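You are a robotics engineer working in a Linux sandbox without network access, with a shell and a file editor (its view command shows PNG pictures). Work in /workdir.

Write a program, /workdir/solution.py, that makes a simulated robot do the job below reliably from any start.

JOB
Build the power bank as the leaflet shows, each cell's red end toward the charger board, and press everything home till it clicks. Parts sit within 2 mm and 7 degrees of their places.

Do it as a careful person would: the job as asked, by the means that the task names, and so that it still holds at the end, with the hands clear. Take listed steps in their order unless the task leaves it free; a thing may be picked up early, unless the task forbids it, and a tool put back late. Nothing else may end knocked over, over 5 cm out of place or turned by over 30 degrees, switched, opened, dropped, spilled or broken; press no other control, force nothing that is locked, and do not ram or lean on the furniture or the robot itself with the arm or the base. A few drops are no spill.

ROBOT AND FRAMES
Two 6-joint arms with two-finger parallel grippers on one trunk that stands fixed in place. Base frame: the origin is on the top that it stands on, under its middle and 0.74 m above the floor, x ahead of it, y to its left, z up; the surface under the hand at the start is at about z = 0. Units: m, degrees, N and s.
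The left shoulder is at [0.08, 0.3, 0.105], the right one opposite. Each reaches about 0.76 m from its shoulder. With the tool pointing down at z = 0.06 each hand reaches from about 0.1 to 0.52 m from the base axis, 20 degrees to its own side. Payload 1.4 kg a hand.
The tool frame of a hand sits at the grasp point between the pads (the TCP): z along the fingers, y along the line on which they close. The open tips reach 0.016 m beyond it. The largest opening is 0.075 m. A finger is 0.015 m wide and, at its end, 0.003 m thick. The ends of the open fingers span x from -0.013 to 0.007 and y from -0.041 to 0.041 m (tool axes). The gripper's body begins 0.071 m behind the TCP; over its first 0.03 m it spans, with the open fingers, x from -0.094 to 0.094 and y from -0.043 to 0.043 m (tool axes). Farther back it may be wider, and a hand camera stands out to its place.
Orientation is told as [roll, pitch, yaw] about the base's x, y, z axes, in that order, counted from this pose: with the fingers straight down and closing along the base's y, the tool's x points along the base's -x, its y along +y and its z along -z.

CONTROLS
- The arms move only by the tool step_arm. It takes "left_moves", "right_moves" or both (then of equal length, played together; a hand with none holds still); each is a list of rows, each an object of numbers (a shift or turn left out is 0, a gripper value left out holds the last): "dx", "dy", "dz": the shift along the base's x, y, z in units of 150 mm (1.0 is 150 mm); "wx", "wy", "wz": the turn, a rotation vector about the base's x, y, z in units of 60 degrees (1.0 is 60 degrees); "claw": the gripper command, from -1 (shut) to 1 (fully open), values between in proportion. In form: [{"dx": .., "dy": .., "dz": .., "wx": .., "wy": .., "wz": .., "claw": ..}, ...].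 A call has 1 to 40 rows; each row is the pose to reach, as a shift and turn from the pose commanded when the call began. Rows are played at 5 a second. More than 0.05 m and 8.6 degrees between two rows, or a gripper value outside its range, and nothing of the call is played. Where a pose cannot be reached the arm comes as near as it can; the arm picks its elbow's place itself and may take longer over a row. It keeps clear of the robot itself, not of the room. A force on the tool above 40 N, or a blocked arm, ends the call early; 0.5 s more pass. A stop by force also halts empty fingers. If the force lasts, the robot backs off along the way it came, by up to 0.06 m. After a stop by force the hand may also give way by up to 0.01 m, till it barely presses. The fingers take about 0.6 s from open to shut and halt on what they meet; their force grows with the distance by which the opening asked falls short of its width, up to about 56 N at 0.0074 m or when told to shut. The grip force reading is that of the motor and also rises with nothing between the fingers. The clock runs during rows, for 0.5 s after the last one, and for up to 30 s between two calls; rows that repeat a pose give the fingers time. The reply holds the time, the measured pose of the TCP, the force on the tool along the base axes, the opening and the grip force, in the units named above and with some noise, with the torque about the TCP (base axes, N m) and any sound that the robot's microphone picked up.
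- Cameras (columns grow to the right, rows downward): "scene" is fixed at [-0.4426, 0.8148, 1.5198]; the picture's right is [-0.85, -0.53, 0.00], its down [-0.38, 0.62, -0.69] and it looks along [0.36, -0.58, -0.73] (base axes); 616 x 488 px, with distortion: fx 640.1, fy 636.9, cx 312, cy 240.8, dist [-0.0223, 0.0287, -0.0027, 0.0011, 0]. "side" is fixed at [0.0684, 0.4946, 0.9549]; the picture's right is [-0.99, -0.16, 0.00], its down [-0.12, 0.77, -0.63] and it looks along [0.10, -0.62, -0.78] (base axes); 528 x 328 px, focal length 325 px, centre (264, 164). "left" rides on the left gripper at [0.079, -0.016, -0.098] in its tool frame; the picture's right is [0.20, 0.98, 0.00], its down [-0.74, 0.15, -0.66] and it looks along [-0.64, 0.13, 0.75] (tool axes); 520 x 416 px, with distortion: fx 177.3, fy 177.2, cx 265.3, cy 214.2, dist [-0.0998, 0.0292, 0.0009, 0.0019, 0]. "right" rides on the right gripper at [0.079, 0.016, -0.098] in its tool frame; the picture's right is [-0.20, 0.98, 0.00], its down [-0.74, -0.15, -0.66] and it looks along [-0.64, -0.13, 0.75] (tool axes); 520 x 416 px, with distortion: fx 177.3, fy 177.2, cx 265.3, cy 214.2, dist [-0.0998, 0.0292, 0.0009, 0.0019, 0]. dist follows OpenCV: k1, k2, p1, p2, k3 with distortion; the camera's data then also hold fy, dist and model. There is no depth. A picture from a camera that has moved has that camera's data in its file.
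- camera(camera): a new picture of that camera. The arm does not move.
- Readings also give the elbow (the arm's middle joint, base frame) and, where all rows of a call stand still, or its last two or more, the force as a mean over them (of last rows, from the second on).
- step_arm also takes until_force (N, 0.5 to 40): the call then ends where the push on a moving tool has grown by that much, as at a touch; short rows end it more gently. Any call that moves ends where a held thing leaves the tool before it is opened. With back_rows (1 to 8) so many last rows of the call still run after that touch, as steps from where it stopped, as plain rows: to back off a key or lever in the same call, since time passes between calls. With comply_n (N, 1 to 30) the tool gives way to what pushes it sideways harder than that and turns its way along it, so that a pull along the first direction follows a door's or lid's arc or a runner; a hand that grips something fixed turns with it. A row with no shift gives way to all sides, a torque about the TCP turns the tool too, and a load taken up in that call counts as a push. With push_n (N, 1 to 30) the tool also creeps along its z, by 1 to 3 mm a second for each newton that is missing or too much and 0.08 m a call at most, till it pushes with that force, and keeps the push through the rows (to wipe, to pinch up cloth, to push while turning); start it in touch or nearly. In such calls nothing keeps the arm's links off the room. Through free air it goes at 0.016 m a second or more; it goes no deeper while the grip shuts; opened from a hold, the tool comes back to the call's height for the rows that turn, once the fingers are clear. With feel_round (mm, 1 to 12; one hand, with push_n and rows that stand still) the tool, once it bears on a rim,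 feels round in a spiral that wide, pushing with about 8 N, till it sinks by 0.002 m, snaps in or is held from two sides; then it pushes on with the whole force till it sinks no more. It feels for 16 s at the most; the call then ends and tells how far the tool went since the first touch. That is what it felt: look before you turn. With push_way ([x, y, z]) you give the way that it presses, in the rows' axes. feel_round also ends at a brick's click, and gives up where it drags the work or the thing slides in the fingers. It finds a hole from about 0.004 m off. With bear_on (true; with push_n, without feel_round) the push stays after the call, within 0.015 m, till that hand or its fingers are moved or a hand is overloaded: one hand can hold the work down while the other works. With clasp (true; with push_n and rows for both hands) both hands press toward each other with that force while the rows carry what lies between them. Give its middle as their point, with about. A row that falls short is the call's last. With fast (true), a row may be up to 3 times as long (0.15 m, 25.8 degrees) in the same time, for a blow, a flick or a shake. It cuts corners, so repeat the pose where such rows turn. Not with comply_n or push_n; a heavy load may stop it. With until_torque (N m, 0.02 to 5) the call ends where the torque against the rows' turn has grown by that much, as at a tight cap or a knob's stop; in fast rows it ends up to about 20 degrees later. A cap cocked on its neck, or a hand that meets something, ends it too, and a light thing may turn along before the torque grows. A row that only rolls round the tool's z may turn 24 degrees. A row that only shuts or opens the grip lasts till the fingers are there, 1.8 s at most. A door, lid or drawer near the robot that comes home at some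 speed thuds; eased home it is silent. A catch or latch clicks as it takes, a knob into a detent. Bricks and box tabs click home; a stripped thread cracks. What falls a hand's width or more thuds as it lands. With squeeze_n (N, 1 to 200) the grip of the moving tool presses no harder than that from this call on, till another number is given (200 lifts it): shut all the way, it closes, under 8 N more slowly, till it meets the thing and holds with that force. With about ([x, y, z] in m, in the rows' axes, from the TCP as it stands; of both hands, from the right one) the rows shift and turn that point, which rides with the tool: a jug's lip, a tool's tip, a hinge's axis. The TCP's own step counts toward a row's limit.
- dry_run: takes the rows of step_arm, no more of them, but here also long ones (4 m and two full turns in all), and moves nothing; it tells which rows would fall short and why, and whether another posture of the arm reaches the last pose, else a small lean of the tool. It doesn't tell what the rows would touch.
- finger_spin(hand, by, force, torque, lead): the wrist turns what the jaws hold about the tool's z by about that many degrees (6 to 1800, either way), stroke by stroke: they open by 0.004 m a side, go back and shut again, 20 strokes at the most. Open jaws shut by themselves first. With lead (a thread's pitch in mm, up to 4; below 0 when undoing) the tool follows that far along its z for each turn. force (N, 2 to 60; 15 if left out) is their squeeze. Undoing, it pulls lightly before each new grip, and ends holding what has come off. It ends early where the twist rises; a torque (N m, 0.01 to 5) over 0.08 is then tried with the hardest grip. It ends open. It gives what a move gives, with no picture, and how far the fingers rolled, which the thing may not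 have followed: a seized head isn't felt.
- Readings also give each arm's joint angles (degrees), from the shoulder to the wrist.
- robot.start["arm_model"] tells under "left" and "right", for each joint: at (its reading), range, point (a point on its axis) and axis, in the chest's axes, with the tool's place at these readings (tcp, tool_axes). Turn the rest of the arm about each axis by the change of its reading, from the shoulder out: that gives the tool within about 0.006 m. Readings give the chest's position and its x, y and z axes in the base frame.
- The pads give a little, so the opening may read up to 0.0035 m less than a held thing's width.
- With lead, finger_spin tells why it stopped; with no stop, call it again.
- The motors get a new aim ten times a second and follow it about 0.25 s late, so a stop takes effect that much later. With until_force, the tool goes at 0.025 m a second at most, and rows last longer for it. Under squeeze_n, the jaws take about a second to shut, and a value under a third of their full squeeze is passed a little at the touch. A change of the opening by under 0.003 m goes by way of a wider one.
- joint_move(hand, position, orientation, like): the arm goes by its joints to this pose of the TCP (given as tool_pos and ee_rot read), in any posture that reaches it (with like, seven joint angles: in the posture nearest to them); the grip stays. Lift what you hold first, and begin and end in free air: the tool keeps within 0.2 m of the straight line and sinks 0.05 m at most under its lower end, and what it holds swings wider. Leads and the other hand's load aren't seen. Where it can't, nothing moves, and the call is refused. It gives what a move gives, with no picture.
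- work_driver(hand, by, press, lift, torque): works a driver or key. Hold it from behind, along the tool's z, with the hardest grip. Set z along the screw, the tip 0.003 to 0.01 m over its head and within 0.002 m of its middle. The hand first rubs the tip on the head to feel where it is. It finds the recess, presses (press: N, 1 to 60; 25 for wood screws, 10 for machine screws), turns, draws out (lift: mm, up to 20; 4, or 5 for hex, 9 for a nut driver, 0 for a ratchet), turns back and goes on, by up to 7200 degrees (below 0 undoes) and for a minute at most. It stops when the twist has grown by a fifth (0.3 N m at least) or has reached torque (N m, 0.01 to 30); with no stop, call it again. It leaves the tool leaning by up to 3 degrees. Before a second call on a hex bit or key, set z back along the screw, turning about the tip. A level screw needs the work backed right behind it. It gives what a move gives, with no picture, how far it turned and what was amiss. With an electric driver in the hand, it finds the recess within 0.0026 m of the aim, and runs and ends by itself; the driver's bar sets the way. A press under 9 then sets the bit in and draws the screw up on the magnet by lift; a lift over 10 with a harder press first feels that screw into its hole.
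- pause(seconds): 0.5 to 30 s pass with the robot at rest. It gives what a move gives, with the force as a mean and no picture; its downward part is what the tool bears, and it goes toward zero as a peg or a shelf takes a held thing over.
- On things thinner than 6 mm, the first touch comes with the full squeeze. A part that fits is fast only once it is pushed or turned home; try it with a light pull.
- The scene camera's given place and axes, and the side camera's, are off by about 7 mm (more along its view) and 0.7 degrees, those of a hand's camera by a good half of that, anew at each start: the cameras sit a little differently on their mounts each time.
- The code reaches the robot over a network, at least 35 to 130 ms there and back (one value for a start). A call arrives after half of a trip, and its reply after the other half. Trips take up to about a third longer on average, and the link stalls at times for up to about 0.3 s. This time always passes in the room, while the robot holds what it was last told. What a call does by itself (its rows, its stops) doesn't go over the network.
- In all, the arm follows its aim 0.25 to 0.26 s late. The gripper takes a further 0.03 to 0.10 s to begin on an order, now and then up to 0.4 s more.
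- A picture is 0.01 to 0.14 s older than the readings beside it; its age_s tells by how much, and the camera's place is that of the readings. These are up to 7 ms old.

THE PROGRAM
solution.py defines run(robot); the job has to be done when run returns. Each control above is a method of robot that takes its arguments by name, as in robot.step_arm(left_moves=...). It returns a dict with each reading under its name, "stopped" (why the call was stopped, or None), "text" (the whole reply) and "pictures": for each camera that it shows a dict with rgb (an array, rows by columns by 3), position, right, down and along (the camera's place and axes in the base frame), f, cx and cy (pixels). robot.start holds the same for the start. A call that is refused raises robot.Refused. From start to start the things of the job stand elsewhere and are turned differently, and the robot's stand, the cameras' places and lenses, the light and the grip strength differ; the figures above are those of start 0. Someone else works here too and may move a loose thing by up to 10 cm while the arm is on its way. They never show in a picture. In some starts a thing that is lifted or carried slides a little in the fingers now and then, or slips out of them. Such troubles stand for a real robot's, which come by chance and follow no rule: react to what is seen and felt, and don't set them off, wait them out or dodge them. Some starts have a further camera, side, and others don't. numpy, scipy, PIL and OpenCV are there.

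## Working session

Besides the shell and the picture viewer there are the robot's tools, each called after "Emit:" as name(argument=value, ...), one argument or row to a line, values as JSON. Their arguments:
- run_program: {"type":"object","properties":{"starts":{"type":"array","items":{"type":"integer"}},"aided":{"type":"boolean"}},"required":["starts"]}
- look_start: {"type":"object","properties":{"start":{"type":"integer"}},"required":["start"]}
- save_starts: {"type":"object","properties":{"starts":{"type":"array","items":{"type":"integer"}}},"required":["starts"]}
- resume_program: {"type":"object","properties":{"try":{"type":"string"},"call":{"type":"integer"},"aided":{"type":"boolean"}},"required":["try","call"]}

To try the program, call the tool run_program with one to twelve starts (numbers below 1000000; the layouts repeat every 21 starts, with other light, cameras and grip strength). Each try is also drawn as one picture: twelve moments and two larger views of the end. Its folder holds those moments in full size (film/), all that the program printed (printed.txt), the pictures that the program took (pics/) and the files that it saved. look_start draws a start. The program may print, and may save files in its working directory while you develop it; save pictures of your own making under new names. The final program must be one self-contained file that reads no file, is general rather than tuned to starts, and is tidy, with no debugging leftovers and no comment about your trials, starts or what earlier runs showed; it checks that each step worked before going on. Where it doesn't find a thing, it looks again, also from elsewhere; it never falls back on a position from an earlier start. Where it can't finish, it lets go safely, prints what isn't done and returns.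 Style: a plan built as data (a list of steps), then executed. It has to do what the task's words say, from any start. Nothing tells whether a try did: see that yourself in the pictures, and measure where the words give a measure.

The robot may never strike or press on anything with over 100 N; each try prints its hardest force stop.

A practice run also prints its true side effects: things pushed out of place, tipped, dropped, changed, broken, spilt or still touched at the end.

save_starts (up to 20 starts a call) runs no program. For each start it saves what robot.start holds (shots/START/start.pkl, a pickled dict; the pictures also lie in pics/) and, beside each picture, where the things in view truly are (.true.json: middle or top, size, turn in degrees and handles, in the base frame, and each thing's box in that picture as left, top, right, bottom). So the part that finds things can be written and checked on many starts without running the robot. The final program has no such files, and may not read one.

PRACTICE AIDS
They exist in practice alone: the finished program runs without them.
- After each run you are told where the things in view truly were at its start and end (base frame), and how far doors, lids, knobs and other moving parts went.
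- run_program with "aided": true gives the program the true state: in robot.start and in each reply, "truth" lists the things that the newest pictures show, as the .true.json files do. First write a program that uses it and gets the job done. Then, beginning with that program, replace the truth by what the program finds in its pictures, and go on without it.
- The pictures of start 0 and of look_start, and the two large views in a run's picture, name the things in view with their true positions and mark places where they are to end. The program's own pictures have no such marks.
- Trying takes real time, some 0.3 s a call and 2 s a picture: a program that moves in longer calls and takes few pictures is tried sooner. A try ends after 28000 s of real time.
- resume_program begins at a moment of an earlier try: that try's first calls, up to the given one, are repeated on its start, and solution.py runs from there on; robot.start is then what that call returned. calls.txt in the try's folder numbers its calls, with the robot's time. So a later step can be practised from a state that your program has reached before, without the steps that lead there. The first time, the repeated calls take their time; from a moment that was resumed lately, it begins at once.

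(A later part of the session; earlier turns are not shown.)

```bash
cd /workdir; cat src/a_geom.py src/b_shapes.py src/d_arm.py src/e_kit.py
```

```text
"""Builds the power bank with the right arm, guided by its hand camera.

Lengths are in mm and angles in degrees. A pose is a 4 x 4 matrix. The hand's frame is the
tool's, moved out to the middle between the fingertips. A part's frame lies in the middle of
its underside and has the shell's axes once the part is seated; the shell's x runs from the
board to the far end.
"""
import contextlib
import functools
import itertools
from dataclasses import dataclass, field, replace

import cv2
import numpy as np
from scipy import ndimage
from scipy.spatial import ConvexHull
from scipy.spatial.transform import Rotation


class Trouble(Exception):
    """An attempt did not come off; the step may be tried again."""


class Unreachable(Trouble):
    """The arm cannot get to a pose; it has not moved."""


# ---------------------------------------------------------------- poses

def frame(origin=(0, 0, 0), turn=(0, 0, 0)):
    """The pose with this origin and this rotation vector."""
    pose = np.eye(4)
    pose[:3, :3] = cv2.Rodrigues(np.radians(np.array(turn, float)))[0]
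    pose[:3, 3] = origin
    return pose


def from_axes(origin, x, y, z):
    u, _, v = np.linalg.svd(np.array([x, y, z], float).T)
    pose = frame(origin)
    pose[:3, :3] = u @ v
    return pose


def inverse(pose):
    out = np.eye(4)
    out[:3, :3] = pose[:3, :3].T
    out[:3, 3] = -pose[:3, :3].T @ pose[:3, 3]
    return out


def carry(pose, points):
    return np.asarray(points, float) @ pose[:3, :3].T + pose[:3, 3]


def nudged(pose, step):
    """The pose shifted by step[:3] and turned about its own origin by step[3:], in outer axes."""
    out = frame(turn=step[3:]) @ pose
    out[:3, 3] = pose[:3, 3] + step[:3]
    return out


def offset(pose, origin):
    """The step that takes origin to pose; undoes nudged."""
    turn = Rotation.from_matrix(pose[:3, :3] @ origin[:3, :3].T).as_rotvec(degrees=True)
    return np.r_[pose[:3, 3] - origin[:3, 3], turn]


def raised(pose, height):
    return frame((0, 0, height)) @ pose


def levelled(pose, height=0):
    return frame((*pose[:2, 3], height), (0, 0, heading(pose[:3, 0])))


def laid_flat(pose):
    """The pose turned by the least angle so that one of its axes stands upright."""
    axis = pose[:3, np.abs(pose[2, :3]).argmax()]
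    axis = axis * np.sign(axis[2])
    return nudged(pose, np.r_[0, 0, 0, angle_between(axis, UP) * unit(np.cross(axis, UP))])


def length(vectors):
    return np.linalg.norm(vectors, axis=-1)


def unit(vectors):
    vectors = np.asarray(vectors, float)
    return vectors / np.maximum(length(vectors), 1e-12)[..., None]


def heading(vector):
    return np.degrees(np.arctan2(vector[1], vector[0]))


def direction(angle):
    return np.array([np.cos(np.radians(angle)), np.sin(np.radians(angle)), 0])


def wrapped(angle):
    return (angle + 180) % 360 - 180


def angle_between(a, b):
    return np.degrees(np.arccos(np.clip(unit(a) @ unit(b), -1, 1)))


def first(items):
    return items[0]


def either_way(angles):
    return sorted({side * angle for angle in angles for side in (-1, 1)})


def spread(*deviations):
    return np.diag(np.square(deviations, dtype=float))


UP = np.array([0, 0, 1.0])
DOWN = frame(turn=(0, 180, 0))
HALF_TURN = frame(turn=(0, 0, 180))
UPRIGHT, FALLEN = frame(), frame(turn=(0, 90, 0))
TIP = frame((0, 0, 16))


# ---------------------------------------------------------------- shapes

# For each colour, the mix of red, green and blue that rises at an edge into it.
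TINTS = {
    'white': (1, 0, 0), 'black': (-0.6, -0.8, -0.6), 'green': (-0.8, 1, -0.4),
    'red': (1, -1, 0), 'orange': (0.8, -0.2, -0.6), 'yellow': (0.5, 0.3, -0.8),
    'blue': (-0.7, -0.5, 1.1), 'cyan': (-0.3, 0.4, 0.4), 'gap': (0.7, 0, -1.1),
    'silver': (0.5, 0, 0.5), 'circuit': (-1, 1.2, -0.5), 'peg': (0.5, -1.5, 0), 'plus': (1, -1, 0),
}
COLOURS, TINT_TABLE = list(TINTS), np.array(list(TINTS.values()))


@dataclass
class Edges:
    """Points on edges, each with the way along the edge, the way into its colour, and that colour."""
    points: np.ndarray
    along: np.ndarray
    inward: np.ndarray
    colours: np.ndarray

    def __getitem__(self, chosen):
        return Edges(*(column[chosen] for column in vars(self).values()))

    def __len__(self):
        return len(self.points)

    @staticmethod
    def joined(pieces):
        return Edges(*(np.concatenate(column) for column in zip(*(vars(p).values() for p in pieces))))


def line(a, b, inward, colour, step=2.0):
    a, b = np.array(a, float), np.array(b, float)
    count = max(1, round(length(b - a) / step))
    points = a + (np.arange(count)[:, None] + 0.5) / count * (b - a)
    return Edges(points, *(np.array([row] * count) for row in (unit(b - a), unit(inward), COLOURS.index(colour))))


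def rectangle(x, y, z, colour, step=1.5):
    corners = np.array([(x[0], y[0], z), (x[1], y[0], z), (x[1], y[1], z), (x[0], y[1], z)], float)
    return [line(a + 0.1 * (b - a), b - 0.1 * (b - a), np.cross(UP, b - a), colour, step)
            for a, b in zip(corners, np.roll(corners, -1, 0))]


class Solid:
    """A convex body. Its outline serves to fit poses if it has a colour, or one to stand out against."""

    def __init__(self, points, colour=None, against=None, step=2.0):
        hull = ConvexHull(np.array(points, float))
        self.corners, self.colour = hull.points[hull.vertices], colour
        self.planes = np.unique(hull.equations.round(5) + 0.0, axis=0)
        self.middle = self.corners.mean(0)
        self.radius = length(self.corners - self.middle).max()
        self.edges = None
        if colour or against:
            touches = np.abs(self.corners @ self.planes[:, :3].T + self.planes[:, 3]) < 0.003
            pieces, faces = [], []
            for i, j in itertools.combinations(range(len(self.corners)), 2):
                normals = self.planes[touches[i] & touches[j], :3]
                if len(normals) == 2:
                    inward = normals.sum(0) * (1 if against else -1)
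                    pieces.append(line(self.corners[i], self.corners[j], inward, colour or against, step))
                    faces += [normals] * len(pieces[-1])
            self.edges, self.faces = Edges.joined(pieces), np.array(faces)

    def outline(self, eye):
        facing = np.einsum('nij,nj->ni', self.faces, eye - self.edges.points) > 0
        return self.edges[facing[:, 0] != facing[:, 1]]

    def distance(self, points):
        return (points @ self.planes[:, :3].T + self.planes[:, 3]).max(-1)

    def crossing(self, eye, points, margin=0.0):
        """How far before each point the ray from the eye enters the body (nan: it does not)."""
        rays = points - eye
        rate = unit(rays) @ self.planes[:, :3].T
        reach = (margin - self.planes[:, 3] - self.planes[:, :3] @ eye) / np.where(rate == 0, 1e-9, rate)
        enter = np.where(rate < 0, reach, 0).max(1)
        leave = np.where(rate >= 0, reach, np.inf).min(1)
        return np.where(leave > enter, length(rays) - enter, np.nan)


def box(x, y, z, colour=None, **options):
    return Solid(list(itertools.product(x, y, z)), colour, **options)


def rod(a, b, radius, colour=None, sides=20, **options):
    a, b = np.array(a, float), np.array(b, float)
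    across = np.linalg.svd((b - a)[None])[2][1:]
    ring = np.array([direction(360 * k / sides)[:2] for k in range(sides)]) @ across
    ring *= 2 * radius / (1 + np.cos(np.pi / sides))
    return Solid(np.vstack([a + ring, b + ring]), colour, **options)


def slab(x, y, z, rounding, colour, **options):
    """A plate with rounded corners that reaches x and y to either side."""
    arc = [rounding * (direction(a)[:2] - 1) + (x, y) for a in (0, 45, 90)]
    return Solid([(u * p[0], v * p[1], h) for p in arc for u in (-1, 1) for v in (-1, 1) for h in z],
                 colour, **options)


class Shape:
    """Solids, with marks: edges on their upper faces, and on the sides that look along x."""

    def __init__(self, solids, marks=(), sides=()):
        self.solids, self.marks, self.sides = solids, list(marks), list(sides)
        self.corners = np.vstack([s.corners for s in solids])
        self.middle = (self.corners.min(0) + self.corners.max(0)) / 2
        self.radius = length(self.corners - self.middle).max()

    def edges(self, eye):
        """The edges that can be seen from the eye, which is given in the shape's frame."""
        pieces = [m[m.points[:, 2] < eye[2]] for m in self.marks]
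        pieces += [m[np.sign(m.points[:, 0]) * unit(eye - m.points)[:, 0] > 0.25] for m in self.sides]
        for solid in self.solids:
            if solid.edges is not None:
                outline = solid.outline(eye)
                beside = outline.points - 0.4 * outline.inward
                for other in self.solids:
                    if other is not solid and solid.colour and other.colour == solid.colour:
                        free = np.isnan(other.crossing(eye, beside))
                        outline, beside = outline[free], beside[free]
                pieces.append(outline)
        edges = Edges.joined(pieces)
        return edges[~self.hides(eye, edges.points, -0.15)]

    def hides(self, eye, points, margin):
        hidden = np.zeros(len(points), bool)
        for solid in self.solids:
            hidden |= solid.crossing(eye, points, margin) > 0
        return hidden

    def distance(self, points):
        return np.min([solid.distance(points) for solid in self.solids], 0)


def finger_points(side, opening):
    """A finger's front and back corners, inside and outside, at its tip, its knee and its root."""
    levels = ((0, 7, -6.9, 0, 2.8), (-26.7, 6.9, -29, 1.3, 7.7), (-51, 7.1, -49.6, 2.5, 17.7))
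    return np.array([[(x, side * (opening / 2 + y), z) for x in (front, back) for y in (inner, outer)]
                     for z, front, back, inner, outer in levels])


def finger_edges(opening):
    """The fingers' outline as the hand camera sees it, when nearly shut or fully open."""
    pieces = []
    for side in (-1, 1):
        tip, knee, root = finger_points(side, opening)
        inner = 2 if side < 0 or opening > 55 else 0
        for a, b, start, end, inward, step in (
                (tip[1], knee[1], 0.15, 0.85, (0, -side, 0), 2), (knee[1], root[1], 0.1, 1, (0, -side, 0), 2),
                (tip[0], tip[1], 0.35, 0.65, (-1, 0, 0), 0.2), (tip[inner], root[inner], 0.1, 0.8, (0, side, 0), 3)):
            pieces.append(line(a + start * (b - a), a + end * (b - a), inward, 'black', step))
    return Edges.joined(pieces)


def finger_skin(side):
    """Points all over a finger of the shut hand, a little longer and thicker than it looks."""
    corners = finger_points(side, 0)
    corners[:, 1::2, 1] += 0.7 * side
    rings = [np.array([np.interp(depth, -corners[:, 0, 2], column) for column in corners.reshape(3, 12).T]).reshape(4, 3)
             for depth in np.r_[0:12:1.5, 12:52:3]]
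    return np.vstack([np.linspace(ring[k], ring[k + 2], int(length(ring[k + 2] - ring[k]) / 2.5) + 2)
                      for ring in rings for k in (0, 1)]) + (0, 0, 1.8)


SKIN = {side: finger_skin(side) for side in (-1, 1)}
FINGERS = {side: Shape([Solid(finger_points(side, 0)[k:k + 2].reshape(-1, 3)) for k in (0, 1)])
           for side in (-1, 1)}
GRIPPER = Shape([box((-70, 8), (-62, 62), (-130, -51))])


PLUS_SIGNS = np.array([(x, y, 3.9) for x in (-47, 23.2) for y in (-22.05, 0, 22.05)])


def shell_shape():
    solids = [box((-89, 89), (-34, 34), (0, 3.9)),
              box((-60.5, -58.5), (-32, 32), (0, 15.8))]
    marks = []
    for s in (-1, 1):
        solids += [box((-53, 81), (9.9 * s, 12.1 * s), (0, 10.7)), box((-89, 89), (32 * s, 34 * s), (0, 24)),
                   box((87 * s, 89 * s), (-34, 34), (0, 24))]
        for edge, inward in ((0, -s), (2, s)):
            marks.append(line((s * (89 - edge), -29, 24), (s * (89 - edge), 29, 24), (inward, 0, 0), 'white'))
            marks += [line((a, s * (34 - edge), 24), (b, s * (34 - edge), 24), (0, inward, 0), 'white', 2.5)
                      for a, b in ((-84, -31), (-11, 39), (59, 84))]
        marks.append(line((s - 59.5, -28, 15.8), (s - 59.5, 28, 15.8), (-s, 0, 0), 'white', 3.5))
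        for middle, arm in itertools.product(PLUS_SIGNS, map(direction, range(0, 360, 90))):
            side = s * np.cross(UP, arm)
            marks.append(line(middle + 1.5 * arm + 0.6 * side, middle + 2.5 * arm + 0.6 * side, -side, 'plus'))
    return Shape(solids, marks)


def board_shape():
    sockets = [((-11.3, 2.1), (14.45, 27.3)), ((-11.3, 2.1), (-27.3, -14.45))]
    solids = [box((-11.6, 11.6), (-30, 30), (0, 1.6), 'circuit'),
              rod((5.35, -11.35, 1.6), (5.35, -11.35, 8), 1.6, 'peg', 8, step=1.2)]
    solids += [box(x, y, (1.6, 7.3)) for x, y in sockets]
    for s in (-1, 1):
        solids += [box((7.35 * s, 8.3 * s), (-6.8, 12.8), (1.6, 3.1), 'peg'),
                   box((-7.8, 7.8), (3 + 9.3 * s, 3 + 10.3 * s), (1.6, 3.1), 'peg')]
    return Shape(solids, [edge for x, y in sockets for edge in rectangle(x, y, 7.3, 'silver', 2.5)])


def display_shape():
    bars = [rectangle((-4.55, 4.55), (y - 1.15, y + 1.15), 15.2, 'cyan') for y in (-5.45, -1.82, 1.82, 5.45)]
    return Shape([box((-7, 7), (-9, 9), (0, 15.2), 'black', step=1.2)], sum(bars, []))


def strip_shape(colour):
    brows = [line((1.5 * s, -30, 17), (1.5 * s, 30, 17), UP, colour, 3) for s in (-1, 1) if colour != 'black']
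    return Shape([box((-1.5, 1.5), (-31, 31), (0, 17), colour)], sides=brows)


def black_faces():
    """The black strip's dark faces with their light contacts; the rest of it is as grey as its tray."""
    marks = []
    for x, s in itertools.product((-1.5, 1.5), (-1, 1)):
        marks += [line((x, s, 17), (x, 30 * s, 17), -UP, 'black', 3), line((x, 13 * s, 0), (x, 30 * s, 0), UP, 'black', 3),
                  line((x, 31 * s, 2), (x, 31 * s, 15), (0, -s, 0), 'black', 2.5)]
        marks += [line((x, 6 * s, 8.7 + 1.6 * up), (x, 16 * s, 8.7 + 1.6 * up), up * UP, 'black', 2.5) for up in (-1, 1)]
        for y, angles in ((0, (45, 75)), (22.1, (0, 30, 60, 90, 120, 140))):
            for angle in either_way(angles):
                out = np.roll(direction(angle), 1) * (1, s, 1)
                point, along = np.array((1.2 * x, y * s, 8.7)) + 5 * out, np.cross(out, (1, 0, 0))
                marks.append(line(point - along, point + along, out, 'black'))
    return Shape([box((-1.5, 1.5), (-31, 31), (0, 17))], sides=marks)


def strap_shape():
    wedges = [Solid([(x, y + w * s, z) for x in (-7, 7) for s in (-1, 1) for w, z in ((1.5, 0), (4.7, 4.4))], 'orange')
              for y in (-11, 11)]
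    return Shape([box((-7, 7), (-34, 34), (4.4, 6), 'orange')] + wedges)


def lid_shape():
    return Shape([slab(89, 34, (3, 5.4), 4.3, 'blue', step=3), box((-86.5, 86.5), (-31.5, 31.5), (1, 3))],
                 rectangle((-81.5, -65.7), (-6.8, 12.4), 5.4, 'gap'))


SHAPES = {
    'shell': shell_shape(), 'board': board_shape(), 'display': display_shape(),
    'strap': strap_shape(), 'lid': lid_shape(),
< truncated lines 371-419 >
...] = cv2.Rodrigues(axis * angle)[0]
            turn[:3, 3] = point - turn[:3, :3] @ point
            pose = pose @ turn
        return pose @ self.hand, np.array(points), np.array(axes)

    def links(self, joints):
        """The hand's pose, and a point on each joint's axis and that axis."""
        angles = joints + self.offsets - self.zero
        pose, points, axes = self.stiff_links(angles)
        if not self.sag.any():
            return pose, points, axes
        levers = carry(pose, (-40, 0, -110)) - points
        return self.stiff_links(angles + self.sag * (levers[:, 0] * axes[:, 1] - levers[:, 1] * axes[:, 0]) / 100)

    def pose(self, joints):
        return self.links(joints)[0]

    def rates(self, joints):
        """The hand's pose, and the step that it makes for a degree of each joint."""
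        pose, points, axes = self.links(joints)
        return pose, np.vstack([np.radians(np.cross(axes, pose[:3, 3] - points)).T, axes.T])

    def solve(self, pose, joints=None):
        """The joint angles for a pose of the hand, or None."""
        if joints is None:
            wrist = carry(pose, (-45, 0, -150)) - self.foot
            swing = heading(wrist)
            joints = np.array([swing, 15, 95, 60, 90, wrapped(swing - heading(np.cross(pose[:3, 1], UP)))])
        for _ in range(20):
            now, rates = self.rates(joints)
            error = offset(pose, now)
            if np.abs(error).max() < 1e-3:
                return joints
            change = np.linalg.solve(rates.T @ rates + 1e-5 * np.eye(6), rates.T @ error)
            joints = joints + change * min(1, 30 / np.abs(change).max())
        return None

    def calibrate(self, sights):
        """Fits the errors to sights of one thing at rest: pairs of a view and the thing's fit there."""
        held = [inverse(view.hand) @ fit.pose for view, fit in sights]
        weights = [np.linalg.cholesky(np.linalg.inv(fit.doubt + spread(0.5, 0.5, 0.5, 0.2, 0.2, 0.2))).T
                   for _, fit in sights]

        def thing(guess):
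            return frame((guess[0], guess[1], 0), (0, 0, guess[2]))

        def misfit(guess):
            self.set_errors(guess[3:])
            return np.concatenate([weight @ offset(self.pose(view.joints) @ lay, thing(guess))
                                   for (view, _), lay, weight in zip(sights, held, weights)])

        start = sights[0][1].pose
        guess = np.r_[start[:2, 3], heading(start[:3, 0]), self.errors]
        prior = np.diag(np.r_[0, 0, 0, self.DOUBTS ** -2.0])
        for width in (1000, 1000, 10, 4, 3):
            gaps = misfit(guess)
            slopes = np.array([misfit(guess + 0.05 * step) - gaps for step in np.eye(len(guess))]) / 0.05
            trust = np.repeat(1 / (1 + (length(gaps.reshape(-1, 6)) / width) ** 2), 6)
            guess = guess - np.linalg.solve(slopes * trust @ slopes.T + prior,
                                            slopes * trust @ gaps + prior @ (guess - np.r_[0, 0, 0, self.USUAL]))
        return thing(guess), length(misfit(guess).reshape(-1, 6))

    def slack(self, joints):
        return np.minimum(joints - self.limits[:, 0], self.limits[:, 1] - joints).min()


class Arm:
    """The right arm. Its soft joints are steered one by one, allowing for their friction."""

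    def __init__(self, robot):
        self.robot = robot
        self.clicks = 0
        self.told, self.chain = Chain(robot.start), Chain(robot.start)
        self.chain.set_errors(Chain.USUAL)
        self.read(robot.start)
        self.aim, self.goal = self.reading, self.joints

    def read(self, reply):
        """Takes in a reply; a pop, with which a part comes loose again, undoes a click."""
        turn = Rotation.from_euler('xyz', reply['right_ee_rot'], degrees=True).as_rotvec(degrees=True)
        self.reading = frame(1000 * np.array(reply['right_tool_pos']), turn) @ DOWN
        rough = np.array(reply['right_joint angles'])[JOINTS]
        joints = self.told.solve(self.reading @ TIP, rough)
        self.joints = rough if joints is None else joints
        self.opening = 1000 * reply['right_width']
        self.force = np.array(reply.get('right_mean force', reply['right_force']))
        self.listen(reply)

    def listen(self, reply):
        heard = ' '.join(line for line in reply['text'].splitlines() if line.startswith('heard'))
        self.clicks += heard.count('snap') + heard.count('click') - heard.count('pop')

    @property
    def pose(self):
        return self.chain.pose(self.joints)

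    def solve(self, pose):
        joints = self.chain.solve(pose, self.goal)
        if joints is None:
            raise Trouble('a pose is out of reach')
        return joints

    def tool(self, joints):
        """The tool's pose, as the robot reckons it, at these joint angles."""
        return self.told.pose(np.clip(joints, *(self.told.limits + (0.3, -0.3)).T)) @ inverse(TIP)

    def rows(self, poses, opening=None):
        """The poses as rows; their turns run on past 180 degrees."""
        claw = {} if opening is None else {'claw': float(np.clip(opening / 37.5 - 1, -1, 1))}
        steps = [np.zeros(6)] + [offset(pose, self.aim) for pose in poses]
        for last, step in zip(steps, steps[1:]):
            if length(step[3:] - last[3:]) > 180:
                step[3:] -= 360 * unit(step[3:])
        return [dict(zip(('dx', 'dy', 'dz', 'wx', 'wy', 'wz'), (step / np.repeat((150, 60), 3)).tolist()), **claw)
                for step in steps[1:]]

    def allows(self, path, opening=None):
        """Whether the robot itself finds the path, and a shiver at its end, in reach and clear of its body."""
        path = path[::-(len(path) // 36 + 1)][::-1] + [path[-1] + SHIVER, path[-1] - SHIVER]
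        reply = self.robot.dry_run(right_moves=self.rows(map(self.tool, path), opening))
        self.listen(reply)
        return 'fall short' not in reply['text']

    def play(self, path, opening=None, **options):
        """Sends the joint angles of the path as rows."""
        poses, last = [], self.aim
        for pose in map(self.tool, path):
            step = offset(pose, last)
            count = int(max(length(step[:3]) / 45, length(step[3:]) / 8)) + 1
            poses += [nudged(last, step * (k + 1) / count) for k in range(count)]
            last = pose
        self.goal = path[-1]
        while poses:
            count = next((k for k, pose in enumerate(poses[:40]) if length(offset(pose, self.aim)[3:]) > 165), 40)
            some, poses = poses[:count], poses[count:]
            reply = self.robot.step_arm(right_moves=self.rows(some, opening), **options)
            self.read(reply)
            if reply['stopped'] or 'out of reach' in reply['text']:
                self.aim, self.goal = self.reading, self.joints
                raise Trouble(reply['stopped'] or 'a pose is out of reach')
            self.aim = some[-1]

    def glide(self, pose, opening=None, pace=8, shake=0):
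        """Goes straight to the pose, leading each joint by its friction, and shivers there if told to."""
        start = self.chain.pose(self.goal)
        step = offset(pose, start)
        count = int(max(length(step[:3]) / pace, length(step[3:]) / 5)) + 1
        path = [self.solve(nudged(start, step * k / count)) for k in range(count + 1)]
        led = [b + DRAG * np.clip((b - a) / (0.1 / count), -1, 1) for a, b in zip(path, path[1:])]
        self.play(led + (shivering(path[-1], shake) if shake else led[-1:] * 3 + path[-1:]), opening)

    def settle(self, pose, opening=None, within=0.6, tries=2):
        """Brings the fingertips to a pose in free air. What the arm stays off shows where its aim truly lies."""
        for _ in range(tries):
            if length(offset(pose, self.chain.pose(self.goal))) > 3:
                self.glide(pose, opening, shake=1)
            else:
                self.play(shivering(self.solve(pose)), opening)
            error = offset(self.reading, self.aim)
            if length(self.force) < 3.5:
                self.aim = nudged(self.aim, error * np.clip(length(error[:3]) / 4, 0.3, 0.9))
            if length(error[:2]) < within and abs(error[2]) < 2 * within:
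                break

    def push(self, pose, force):
        """Aims so far under the pose that the fingertips press down there with about that force (N)."""
        joints = self.solve(pose)
        bent = joints - force * np.degrees(self.chain.rates(joints)[1][2]) / STIFFNESS
        self.play([(self.goal + bent) / 2, bent, bent])

    def grip(self, opening, squeeze=None):
        """Moves the fingers alone."""
        self.play([self.goal] * 4, opening, **({'squeeze_n': squeeze} if squeeze else {}))


# ---------------------------------------------------------------- the kit

@dataclass
class Hint:
    """A patch of colour that gives a part away: its sizes, where on the part it lies, and the
    headings that the part may have, counted from the patch's."""
    colour: str
    long: tuple
    short: tuple
    anchor: tuple
    headings: tuple


def around(*middles, reach=5):
    return tuple(m + d for m in middles for d in (-reach, 0, reach))


def strip_hints(colour):
    return [Hint(colour, (42, 85), (1, 50), (0, 0, 10), around(90, reach=6))]


HINTS = {
    'shell': [Hint('white', (110, 260), (45, 130), (0, 0, 15), around(0, reach=4) + (-9, 9))],
    'lid': [Hint('blue', (120, 225), (45, 105), (0, 0, 5), around(0, 180, reach=4))],
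    'cell': [Hint('green', (38, 90), (10, 40), (4, 0, 0), around(0, 180, reach=8)),
             Hint('red', (8, 36), (4, 26), (-28.5, 0, 0), tuple(range(0, 360, 12)))],
    'strap': [Hint('orange', (45, 90), (7, 36), (0, 0, 5), around(90))],
    'board': [Hint('silver', (9, 30), (7, 24), (-4.5, y, 8), around(0, 90, 180, 270, reach=12)) for y in (-21, 21)],
    'display': [Hint('cyan', (7, 28), (4, 22), (0, 0, 16), tuple(range(0, 180, 12)))],
    'cap': [Hint('blue', (6, 34), (4, 18), (0, 0, 8), (0,))],
    'red strip': strip_hints('red'), 'yellow strip': strip_hints('yellow'), 'black strip': strip_hints('shade'),
}

# The heights at which a part's underside may lie: on its holder or a tray, or on the table.
LEVELS = {
    'shell': (0,), 'lid': (17.4, 0), 'cell': (0, 5), 'strap': (10, 0), 'board': (13, 0), 'display': (0, 5),
    'cap': (0, 5), 'red strip': (5, 0), 'yellow strip': (5, 0), 'black strip': (5, 0),
}
ANY_LEVEL = (0, 5, 11, 17, 24)

# Points that show more of a colour than those opposite, and so tell a part's two ends apart.
TELLS = {
    'shell': ('red', PLUS_SIGNS),
    'lid': ('gap', np.array([(x, y, 5.4) for x in (-76, -72) for y in (-1, 3, 7)])),
}

LEAST_SUPPORT = {'black strip': 0.82}
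LOOSE = spread(10, 10, 3, 0.3, 0.3, 10)
TILTED = spread(10, 10, 4, 3, 3, 10)
ASKEW = spread(6, 6, 5, 12, 12, 10)


def underside(kind, pose):
    return carry(pose, SHAPES[kind].corners)[:, 2].min()


def rests(kind, strayed):
    """The ways in which a part may rest on a level: the cap falls over easily, a strip once out of its holder."""
    return (UPRIGHT, FALLEN) if kind == 'cap' or strayed and 'strip' in kind else (UPRIGHT,)


def merit(fit):
    return fit.support * fit.seen ** 0.3


def best_fit(view, kind, poses, span, doubt=None, others=(), reach=4):
    """The best fit that starts from one of the poses, or None if the picture bears none out."""
    shape, fits = LOOKS[kind], []
    doubt = (TILTED if kind == 'cell' else LOOSE) if doubt is None else doubt
    for pose in view.search(shape, poses, span, others):
        fit = view.fit(shape, pose, doubt, others, reach=reach)
        if fit.support > LEAST_SUPPORT.get(kind, 0.6) and fit.seen > 0.35 and view.likeness(shape, fit.pose, others) > 0.5:
            fits.append(fit)
    return max(fits, key=merit, default=None)


def table_round(view, kind, pose):
    """The share of the ground round a part's foot that is bare table."""
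    corners = carry(pose, SHAPES[kind].corners)
    ring = corners + 4 * unit((corners - corners.mean(0)) * (1, 1, 0))
    ring[:, 2] = corners[:, 2].min()
    shown = view.shows('table', ring)[view.in_sight(ring, [(SHAPES[kind], pose)])]
    return shown.mean() if len(shown) else 0.5


def on_its_level(kind, fit, bare):
    """The fit laid flat on one of the part's usual levels, if it is close to that; bare tells table from tray."""
    flat, levels = laid_flat(fit.pose), sorted(LEVELS[kind])
    levels, reach = (levels[:1], 7) if bare > 0.6 else (levels[-1:], 4.5) if bare < 0.2 else (levels, 2.5)
    lack = min((level + 0.7 - underside(kind, flat) for level in levels), key=abs)
    if abs(lack) > reach or angle_between(flat[:3, 0], fit.pose[:3, 0]) > 6:
        return fit
    return blended(fit, Fit(raised(flat, lack), spread(99, 99, 0.3, 0.2, 0.2, 99), fit.support, fit.seen))


def seam_tell(view, pose):
    """How much the picture speaks for this pose of a fallen cap: a dark seam runs round its hollow end's third."""
    eye = unit(carry(inverse(pose), view.camera[:3, 3]) * (1, 1, 0))
    arc = np.array([4 * direction(heading(eye) + turn) for turn in range(-40, 41, 20)])
    shades = np.array([view.tint_at(carry(pose, arc + z * UP), 'black').mean() for z in np.arange(3, 12.1, 0.25)])
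    ridges = shades[4:-4] - (shades[:-8] + shades[8:]) / 2
    return ridges[:12].max() - ridges[-12:].max()


def tell(view, kind, pose):
    """How much the picture speaks for this pose, and against the one turned end for end."""
    colour, points = TELLS[kind]
    ends = [carry(pose, points * (s, s, 1)) for s in (1, -1)]
    tints = [view.tint_at(p[seen], colour).mean() if (seen := view.in_sight(p)).sum() >= 3 else np.nan for p in ends]
    return tints[0] - tints[1]


def sightings(view, kind, wanted, doubt=None, reach=4, strayed=False, others=()):
    """Fits of all the parts of a kind that the view shows at places that are wanted; strayed ones may lie anyhow."""
    found, levels = [], ANY_LEVEL if strayed else LEVELS[kind]
    for hint in HINTS[kind]:
        lays = [rest @ frame(-np.array(hint.anchor)) for rest in rests(kind, strayed)]
        for middle, long, short, angle in view.patches(hint.colour, levels[0] - underside(kind, lays[0])):
            known = any(SHAPES[kind].distance(carry(inverse(f.pose), middle)) < 5 for f in found)
            if known or not (hint.long[0] < long < hint.long[1] and hint.short[0] < short < hint.short[1] and wanted(middle)):
                continue
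            poses = [frame(view.on_level(view.pixels(middle), level - underside(kind, lay)), (0, 0, angle + turn)) @ lay
                     for lay in lays for level in levels for turn in hint.headings]
            fit = best_fit(view, kind, poses, 5 + 0.1 * long, doubt, others, reach)
            if fit and kind in TELLS and tell(view, kind, fit.pose) < 0:
                fit = best_fit(view, kind, [fit.pose @ HALF_TURN], 3, doubt, others, reach)
            if fit and (kind not in TELLS or tell(view, kind, fit.pose) > 12):
                found.append(fit)
    return found
```

```bash
cd /workdir; tail -n 12 src/b_shapes.py; sed -n 1,42p src/d_arm.py; cat src/f_room.py src/g_grips.py
```

```text
SHAPES = {
    'shell': shell_shape(), 'board': board_shape(), 'display': display_shape(),
    'strap': strap_shape(), 'lid': lid_shape(),
    'cap': Shape([rod((0, 0, 0), (0, 0, 15), 4, 'blue')]),
    'cell': Shape([rod((-22.5, 0, 0), (32.6, 0, 0), 8.9, 'green'), rod((-31.7, 0, 0), (-22.5, 0, 0), 9, 'red')]),
    'red strip': strip_shape('red'), 'yellow strip': strip_shape('yellow'), 'black strip': strip_shape('black'),
}
LOOKS = {**SHAPES, 'black strip': black_faces()}


# ---------------------------------------------------------------- the arm

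JOINTS = [0, 1, 3, 4, 5, 6]
STIFFNESS = np.array([85, 85, 85, 10, 10, 10]) * np.pi / 180 * 1000
DRAG = np.array([0.3, 0.42, 0.55, 0.45, 0.4, 0.35])
SHIVER = np.array([1.3, 1.7, -1.7, 1.3, -1.3, 1.3])


def shivering(joints, size=1.0):
    """A dying shiver about the joint angles, which frees the joints from their friction."""
    return [joints + SHIVER * share * (-1) ** k for k, share in enumerate(np.linspace(size, 0, round(12 * size)))]


class Chain:
    """The arm's kinematics, with errors: offsets of the joints, the stand's height and lean, the sag."""

    # Joint offsets, their sag under the hand's weight, the stand's height and lean, the hand's mounting.
    USUAL = np.array([0, 0, 0, 0, 0, 0.16, 0.03, 0.95, 1.3, 0, 0, -0.77, -1.4, 0, 0, 0.1, 0])
    DOUBTS = np.array([3, 3, 3, 3, 3, 0.03, 0.05, 0.25, 0.3, 1.5, 0.2, 0.2, 0.6, 0.8, 0.7, 0.2, 0.2])

    def __init__(self, start):
        model, chest = start['arm_model']['right'], np.array(start['chest position'])
        self.zero, self.limits = np.array(model['at'])[JOINTS], np.array(model['range'])[JOINTS]
        self.points = 1000 * (np.array(model['point'])[JOINTS] + chest)
        self.axes = unit(np.array(model['axis'])[JOINTS])
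        self.rest = from_axes(1000 * (model['tcp'] + chest), *model['tool_axes']) @ TIP
        self.foot = self.points[0] * (1, 1, 0)
        self.set_errors(np.zeros(len(self.DOUBTS)))

    def set_errors(self, errors):
        self.errors = errors
        self.offsets, self.sag = np.r_[0, errors[:5]], np.r_[0, errors[5:9], 0]
        self.stand = frame((0, 0, errors[9]), (*errors[10:12], 0))
        self.hand = self.rest @ frame(errors[12:15], (*errors[15:17], 0))

    def stiff_links(self, angles):
        pose, points, axes = self.stand, [], []
        for point, axis, angle in zip(self.points, self.axes, np.radians(angles)):
            points.append(pose[:3, :3] @ point + pose[:3, 3])
            axes.append(pose[:3, :3] @ axis)
            turn = np.eye(4)
            turn[:3, :3] = cv2.Rodrigues(axis * angle)[0]
# ---------------------------------------------------------------- the room

# Balls that cover the hand but for its fingers: middle, radius, and the radius kept from the arm itself.
HAND_BALLS = np.array([(77, 16, -100, 23, 23), (-45, 0, -110, 48, 0), (-17, 36, -80, 26, 45), (-17, -36, -80, 26, 45),
                       (-15, 45, -55, 20, 28), (-15, -45, -55, 20, 28), (-45, 42, -65, 20, 0), (-45, -42, -65, 20, 0)], float)
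LEAFLET_LEAN = np.radians(22)
CRUISE = 42


def load_of(opening, kind=None, hold=None):
    """The corners of the fingers, and of the part that they hold, in the hand's frame."""
    fingers = [finger_points(side, opening)[:2].reshape(-1, 3) for side in (-1, 1)]
    return np.vstack(fingers + ([carry(inverse(hold), SHAPES[kind].corners)] if kind else []))


def distance_to_segment(points, a, b):
    share = np.clip((points - a) @ (b - a) / ((b - a) @ (b - a)), 0, 1)
    return length(points - a - share[:, None] * (b - a))


class Room:
    """What the arm keeps clear of. Until the wall and the leaflets are seen, it assumes them close by."""

    def __init__(self, chain):
        self.chain = chain
        self.wall = frame((300, -630, 0), (0, 0, -90))
        self.stand = frame((470, -300, 0))
        self.leaflets = np.arange(-500, 700, 10.0)

    def measure(self, views):
        """Finds the lines where the table meets the wall and the leaflets; their x points off the table."""
        self.wall = self.border(views, -90, range(270, 520, 4), np.arange(20, 420, 8.0)) @ frame((10, 0, 0))
        self.stand = self.border(views, 0, range(380, 560, 4), np.arange(-280, 100, 8.0))
        along = np.arange(-500, 700, 10.0)
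        behind = carry(self.stand, [(x, y, 0) for y in along for x in (12, 20, 28)])
        bare = share_shown(views, 'table', behind).reshape(-1, 3).mean(1) > 0.6
        self.leaflets = along[ndimage.binary_opening(~ndimage.binary_opening(bare, np.ones(3)), np.ones(9))]

    def border(self, views, way, distances, along):
        best, distances = [], np.array(distances)
        for turn in np.arange(-8, 8.1, 1):
            line_frame = frame(self.chain.foot, (0, 0, way + turn))
            points = carry(line_frame, [(x, y, 0) for x in distances for y in along])
            table = share_shown(views, 'table', points).reshape(len(distances), -1)
            steps = np.nan_to_num(table[:-4] + table[1:-3] - table[3:-1] - table[4:]).mean(1) / 2
            best.append((steps.max(), line_frame @ frame((distances[steps.argmax() + 2], 0, 0))))
        contrast, pose = max(best, key=first)
        if contrast < 0.15:
            raise Trouble("the table's border was not seen")
        return pose

    def gaps(self, points):
        """How far each point is from the wall, the leaflets and the mast."""
        x, y, z = carry(inverse(self.stand), points).T
        before = z * np.sin(LEAFLET_LEAN) - x * np.cos(LEAFLET_LEAN)
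        beside = np.abs(y[:, None] - np.r_[self.leaflets, 1e4]).min(1) - 10
        return np.min([-carry(inverse(self.wall), points)[:, 0], np.maximum(before, beside), length(points[:, :2]) - 62], 0)

    def gap(self, joints, load):
        """The least room that the arm has, and its load: the corners of the fingers and of what they hold."""
        hand, points, _ = self.chain.links(joints)
        balls, sizes, load = carry(hand, HAND_BALLS[:, :3]), HAND_BALLS[:, 3], carry(hand, load)
        column = self.chain.foot, self.chain.foot + (0, 0, 70)
        return np.concatenate([
            self.gaps(points[2:]) - (45, 48, 55, 45), self.gaps(balls) - sizes, self.gaps(load), balls[:, 2] - sizes,
            distance_to_segment(balls, *column) - HAND_BALLS[:, 4] - 30, distance_to_segment(load, *column) - 38,
            distance_to_segment(balls, points[1], points[2]) - HAND_BALLS[:, 4] - 27]).min()

    def strain(self, pose, load):
        """How awkward a pose of the hand is; inf if the arm cannot take it."""
        joints = self.chain.solve(pose)
        if joints is None:
            return np.inf
        slack, gap = self.chain.slack(joints), self.gap(joints, load)
        if slack < 2.5 or gap < 8:
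            return np.inf
        return abs(joints[5]) / 60 + np.exp((10 - slack) / 5) + np.exp((25 - gap) / 10)

    def leg(self, a, b):
        """Joint angles from a to b, along which the fingertips' height changes evenly."""
        ends = self.chain.pose(a), self.chain.pose(b)
        count = int(max(np.abs(b - a).max() / 7, length(ends[1][:3, 3] - ends[0][:3, 3]) / 35)) + 2
        path = []
        for share in np.sin(np.linspace(0, np.pi / 2, count + 1)[1:]) * 0.4 + np.linspace(0, 0.6, count + 1)[1:]:
            joints = a + share * (b - a)
            pose = self.chain.pose(joints)
            lack = ends[0][2, 3] + share * (ends[1][2, 3] - ends[0][2, 3]) - pose[2, 3]
            level = self.chain.solve(raised(pose, lack), joints)
            path.append(level if level is not None and (lack > 0 or self.chain.slack(level) > 2) else joints)
        return path

    def routes(self, start, goal, load):
        """The clear ways between two sets of joint angles: direct, or by poses nearer to the middle."""
        def hub(joints):
            swing = np.clip(joints[0], -30, 30)
            pose = frame(self.chain.foot + 240 * direction(swing) + (0, 0, 70), (0, 0, swing - joints[5])) @ DOWN
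            return self.chain.solve(pose, np.r_[swing, 10, 100, 60, 90, joints[5]])

        least = min(self.gap(start, load) - 3, self.gap(goal, load) - 3, 15)
        for stops in ([], [hub(start)], [hub(goal)], [hub(start), hub(goal)]):
            stops = [start, *stops, goal]
            path = [joints for a, b in zip(stops, stops[1:]) for joints in self.leg(a, b)]
            if all(self.gap(joints, load) > least for joints in path):
                yield path


def share_shown(views, colour, points):
    """For each point, the share of the views that show the colour there, the nearer ones counting more."""
    shown = np.array([view.shows(colour, points) for view in views])
    weights = np.array([length(points - view.camera[:3, 3]) ** -4 for view in views]) * np.isfinite(shown)
    return np.nansum(shown * weights, 0) / np.where(weights.any(0), weights.sum(0), np.nan)


# ---------------------------------------------------------------- grips

@dataclass
class Grip:
    """A way to hold a part: between which point's sides, turned how, how wide, and how far the tips
    reach beyond that point. One that does not fit serves only to move the part; one with a pitch
    is for a part that has fallen over. To let go, the fingers open by the slack."""
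    point: tuple
    yaw: float
    width: float
    depth: float
    fits: bool = True
    cost: float = 0.0
    slack: float = 4.0
    pitch: float = 0.0

    def hold(self, pitch=0, roll=0, skew=0):
        """The hand's pose in the part's frame."""
        return (frame(self.point, (0, 0, self.yaw + skew)) @ DOWN @ frame(turn=(0, self.pitch + pitch, 0)) @
                frame(turn=(roll, 0, 0)) @ frame((0, 0, self.depth)))


def both_ways(point, yaw, *rest, **options):
    return [Grip(point, yaw + turn, *rest, **options) for turn in (0, 180)]


STRIP_GRIPS = both_ways((0, 0, 15), 90, 3, 0.5)
RED_STRIP_GRIPS = both_ways((0, 12, 15), 90, 3, 0.5) + both_ways((0, -12, 15), 90, 3, 0.5)
GRIPS = {
    'board': both_ways((-3, 0, 6.5), 0, 54.6, 0.8, slack=2.4),
    'cap': [Grip((0, 0, 11), 0, 8, 3, slack=3)] +
           [Grip((0, 0, z), 0, 8, depth, False, pitch=s * pitch) for s in (-1, 1) for z, depth, pitch in ((6, -3.5, 50), (8, 1.4, 90))],
    'display': [Grip((0, y, 12), 90, 14, 3, cost=abs(y) / 4, slack=2.6) for y in (-3, 0, 3)] + [Grip((0, 0, 11), 0, 18, 3, False)],
    'red strip': RED_STRIP_GRIPS, 'yellow strip': STRIP_GRIPS, 'black strip': STRIP_GRIPS,
    'cell': both_ways((0, 0, 0), 0, 18, 2.5) + both_ways((0, 0, 0), 90, 65, 3, False) +
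            [grip for x in (-16, 16) for grip in both_ways((x, 0, 0), 0, 18, 2.5, cost=3)] +
            [grip for x in (-24, 24) for grip in both_ways((x, 0, 0), 0, 18, 0, False, 5)],
    'strap': [Grip((0, 0, 5), 90, 14, 2), Grip((0, 0, 5), 0, 68, 2, cost=1)],
    'lid': both_ways((0, 0, 4), 0, 68, 2),
    'shell': [grip for x in either_way((0, 20, 40)) for grip in both_ways((x, 0, 16), 0, 68, 2, cost=abs(x) / 15)],
}

# The turns about its upright axis that leave a part as it is.
TWINS = {'cap': range(0, 360, 15), 'display': (0, 180), 'strap': (0, 180),
         'red strip': (0, 180), 'yellow strip': (0, 180), 'black strip': (0, 180)}

# How far the hand may pitch, roll and skew from a grip. The pads square the part up as they close.
LEANS = {
    'lid': ((0,), (0,), (0,)), 'shell': ((0, 12), (0,), (0,)), 'board': ((0, 12), (0,), (0,)), 'strap': ((0, 12, 24), (0, 10), (0,)),
    'cell': ((0, 12, 24, 35), (0, 12, 24), (0,)), 'cap': ((0, 12, 24, 35), (0, 10), (0,)),
    'display': ((0, 12, 24, 33), (0, 10), (0, 22)),
}


MOST_TILT = 40


def tilt(hand):
    return angle_between(hand[:3, 2], -UP)


def rest_for(hold):
    """How to set down a part that is held so: as upright as the hand allows, if it then stands, else on its side."""
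    excess = tilt(hold) - MOST_TILT
    angle = 0 if excess < 0 else excess if excess < 15 else 90
    return frame(turn=angle * unit(np.cross(hold[:3, 2], -UP)))


def twins(kind, pose):
    return [pose @ frame(turn=(0, 0, turn)) for turn in TWINS.get(kind, (0,))]


def finger_room(hand, openings, others, floor=-100):
    """The least distance of the fingers, and of the rest of the hand, from the other shapes and the floor."""
    skin = [SKIN[s] + (0, s * opening / 2, 0) for s in (-1, 1) for opening in openings]
    points = carry(hand, np.vstack(skin + [HAND_BALLS[:, :3]]))
    sizes = np.r_[np.zeros(len(points) - len(HAND_BALLS)), HAND_BALLS[:, 3]]
    gaps = [(shape.distance(carry(inverse(pose), points)) - sizes).min() for shape, pose in others
            if (length(points - carry(pose, shape.middle)) - sizes).min() < shape.radius + 3]
    return min(gaps + [points[:, 2].min() - floor])


def drawn_back(hand, load, height):
    """The hand drawn back along its fingers until none of its load is under that height."""
    lack = max(0, height - carry(hand, load)[:, 2].min())
    return hand @ frame((0, 0, lack / hand[2, 2]))


@dataclass
class Pick:
    """A grip on a part: the hand's pose in the part's frame, its opening, and its hold once the part is lifted."""
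    grip: Grip
    reach: np.ndarray
    opening: float
    hold: np.ndarray
    cost: float


def picks(room, kind, pose, others):
    """The picks that the arm can make, roughly the easiest first."""
    leans = itertools.product(*map(either_way, LEANS.get(kind, ((0, 12, 24), (0,), (0,)))))
    ways = [(grip.cost + sum((np.abs(lean) / (12, 8, 7)) ** 1.5), grip, lean)
            for lean in leans for grip in GRIPS[kind] if not (grip.pitch and any(lean))]
    floor = min(underside(kind, pose), 5) - 0.5
    for cost, grip, lean in sorted(ways, key=first):
        width = grip.width + abs(lean[2]) / 5
        load = load_of(min(width + 8, 75))
        for twin in twins(kind, np.eye(4)):
            reach = twin @ grip.hold(*lean)
            strain = room.strain(pose @ reach, load) if tilt(pose @ reach) < MOST_TILT + 2 else np.inf
            if strain < np.inf and room.strain(drawn_back(pose @ reach, load, CRUISE + 8), load) < np.inf:
                for spare in (6, 4, 2.2):
                    opening = min(width + 2 * spare, 75)
                    if finger_room(pose @ reach, (opening, grip.width), others, floor) > 0.6:
                        yield Pick(grip, reach, opening, grip.hold(lean[0]), cost + strain + (6 - spare) / 2)
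                        break


def drop_height(hand, grip, others):
    """How far above this pose the fingers must stay so that they have room to let go."""
    for height in np.arange(0, 22, 0.5):
        if finger_room(raised(hand, height), (grip.width, grip.width + grip.slack - 0.4), others) > 0.4:
            return height
    return np.inf


def landings(room, kind, hold, grip, stages, others):
    """The turns with which the part, held so, can pass the stages and be let go: each after its cost, the best first."""
    load = load_of(grip.width, kind, hold)
    options = [(room.strain(stages[-1] @ turn @ hold, load), turn) for turn in twins(kind, np.eye(4)) if grip.fits]
    options = [(strain + drop_height(stages[-1] @ turn @ hold, grip, others) / 2, turn)
               for strain, turn in sorted(options, key=first)[:6]
               if strain < np.inf and room.strain(drawn_back(stages[0] @ turn @ hold, load, CRUISE), load) < np.inf]
    return sorted((option for option in options if option[0] < np.inf), key=first)
```

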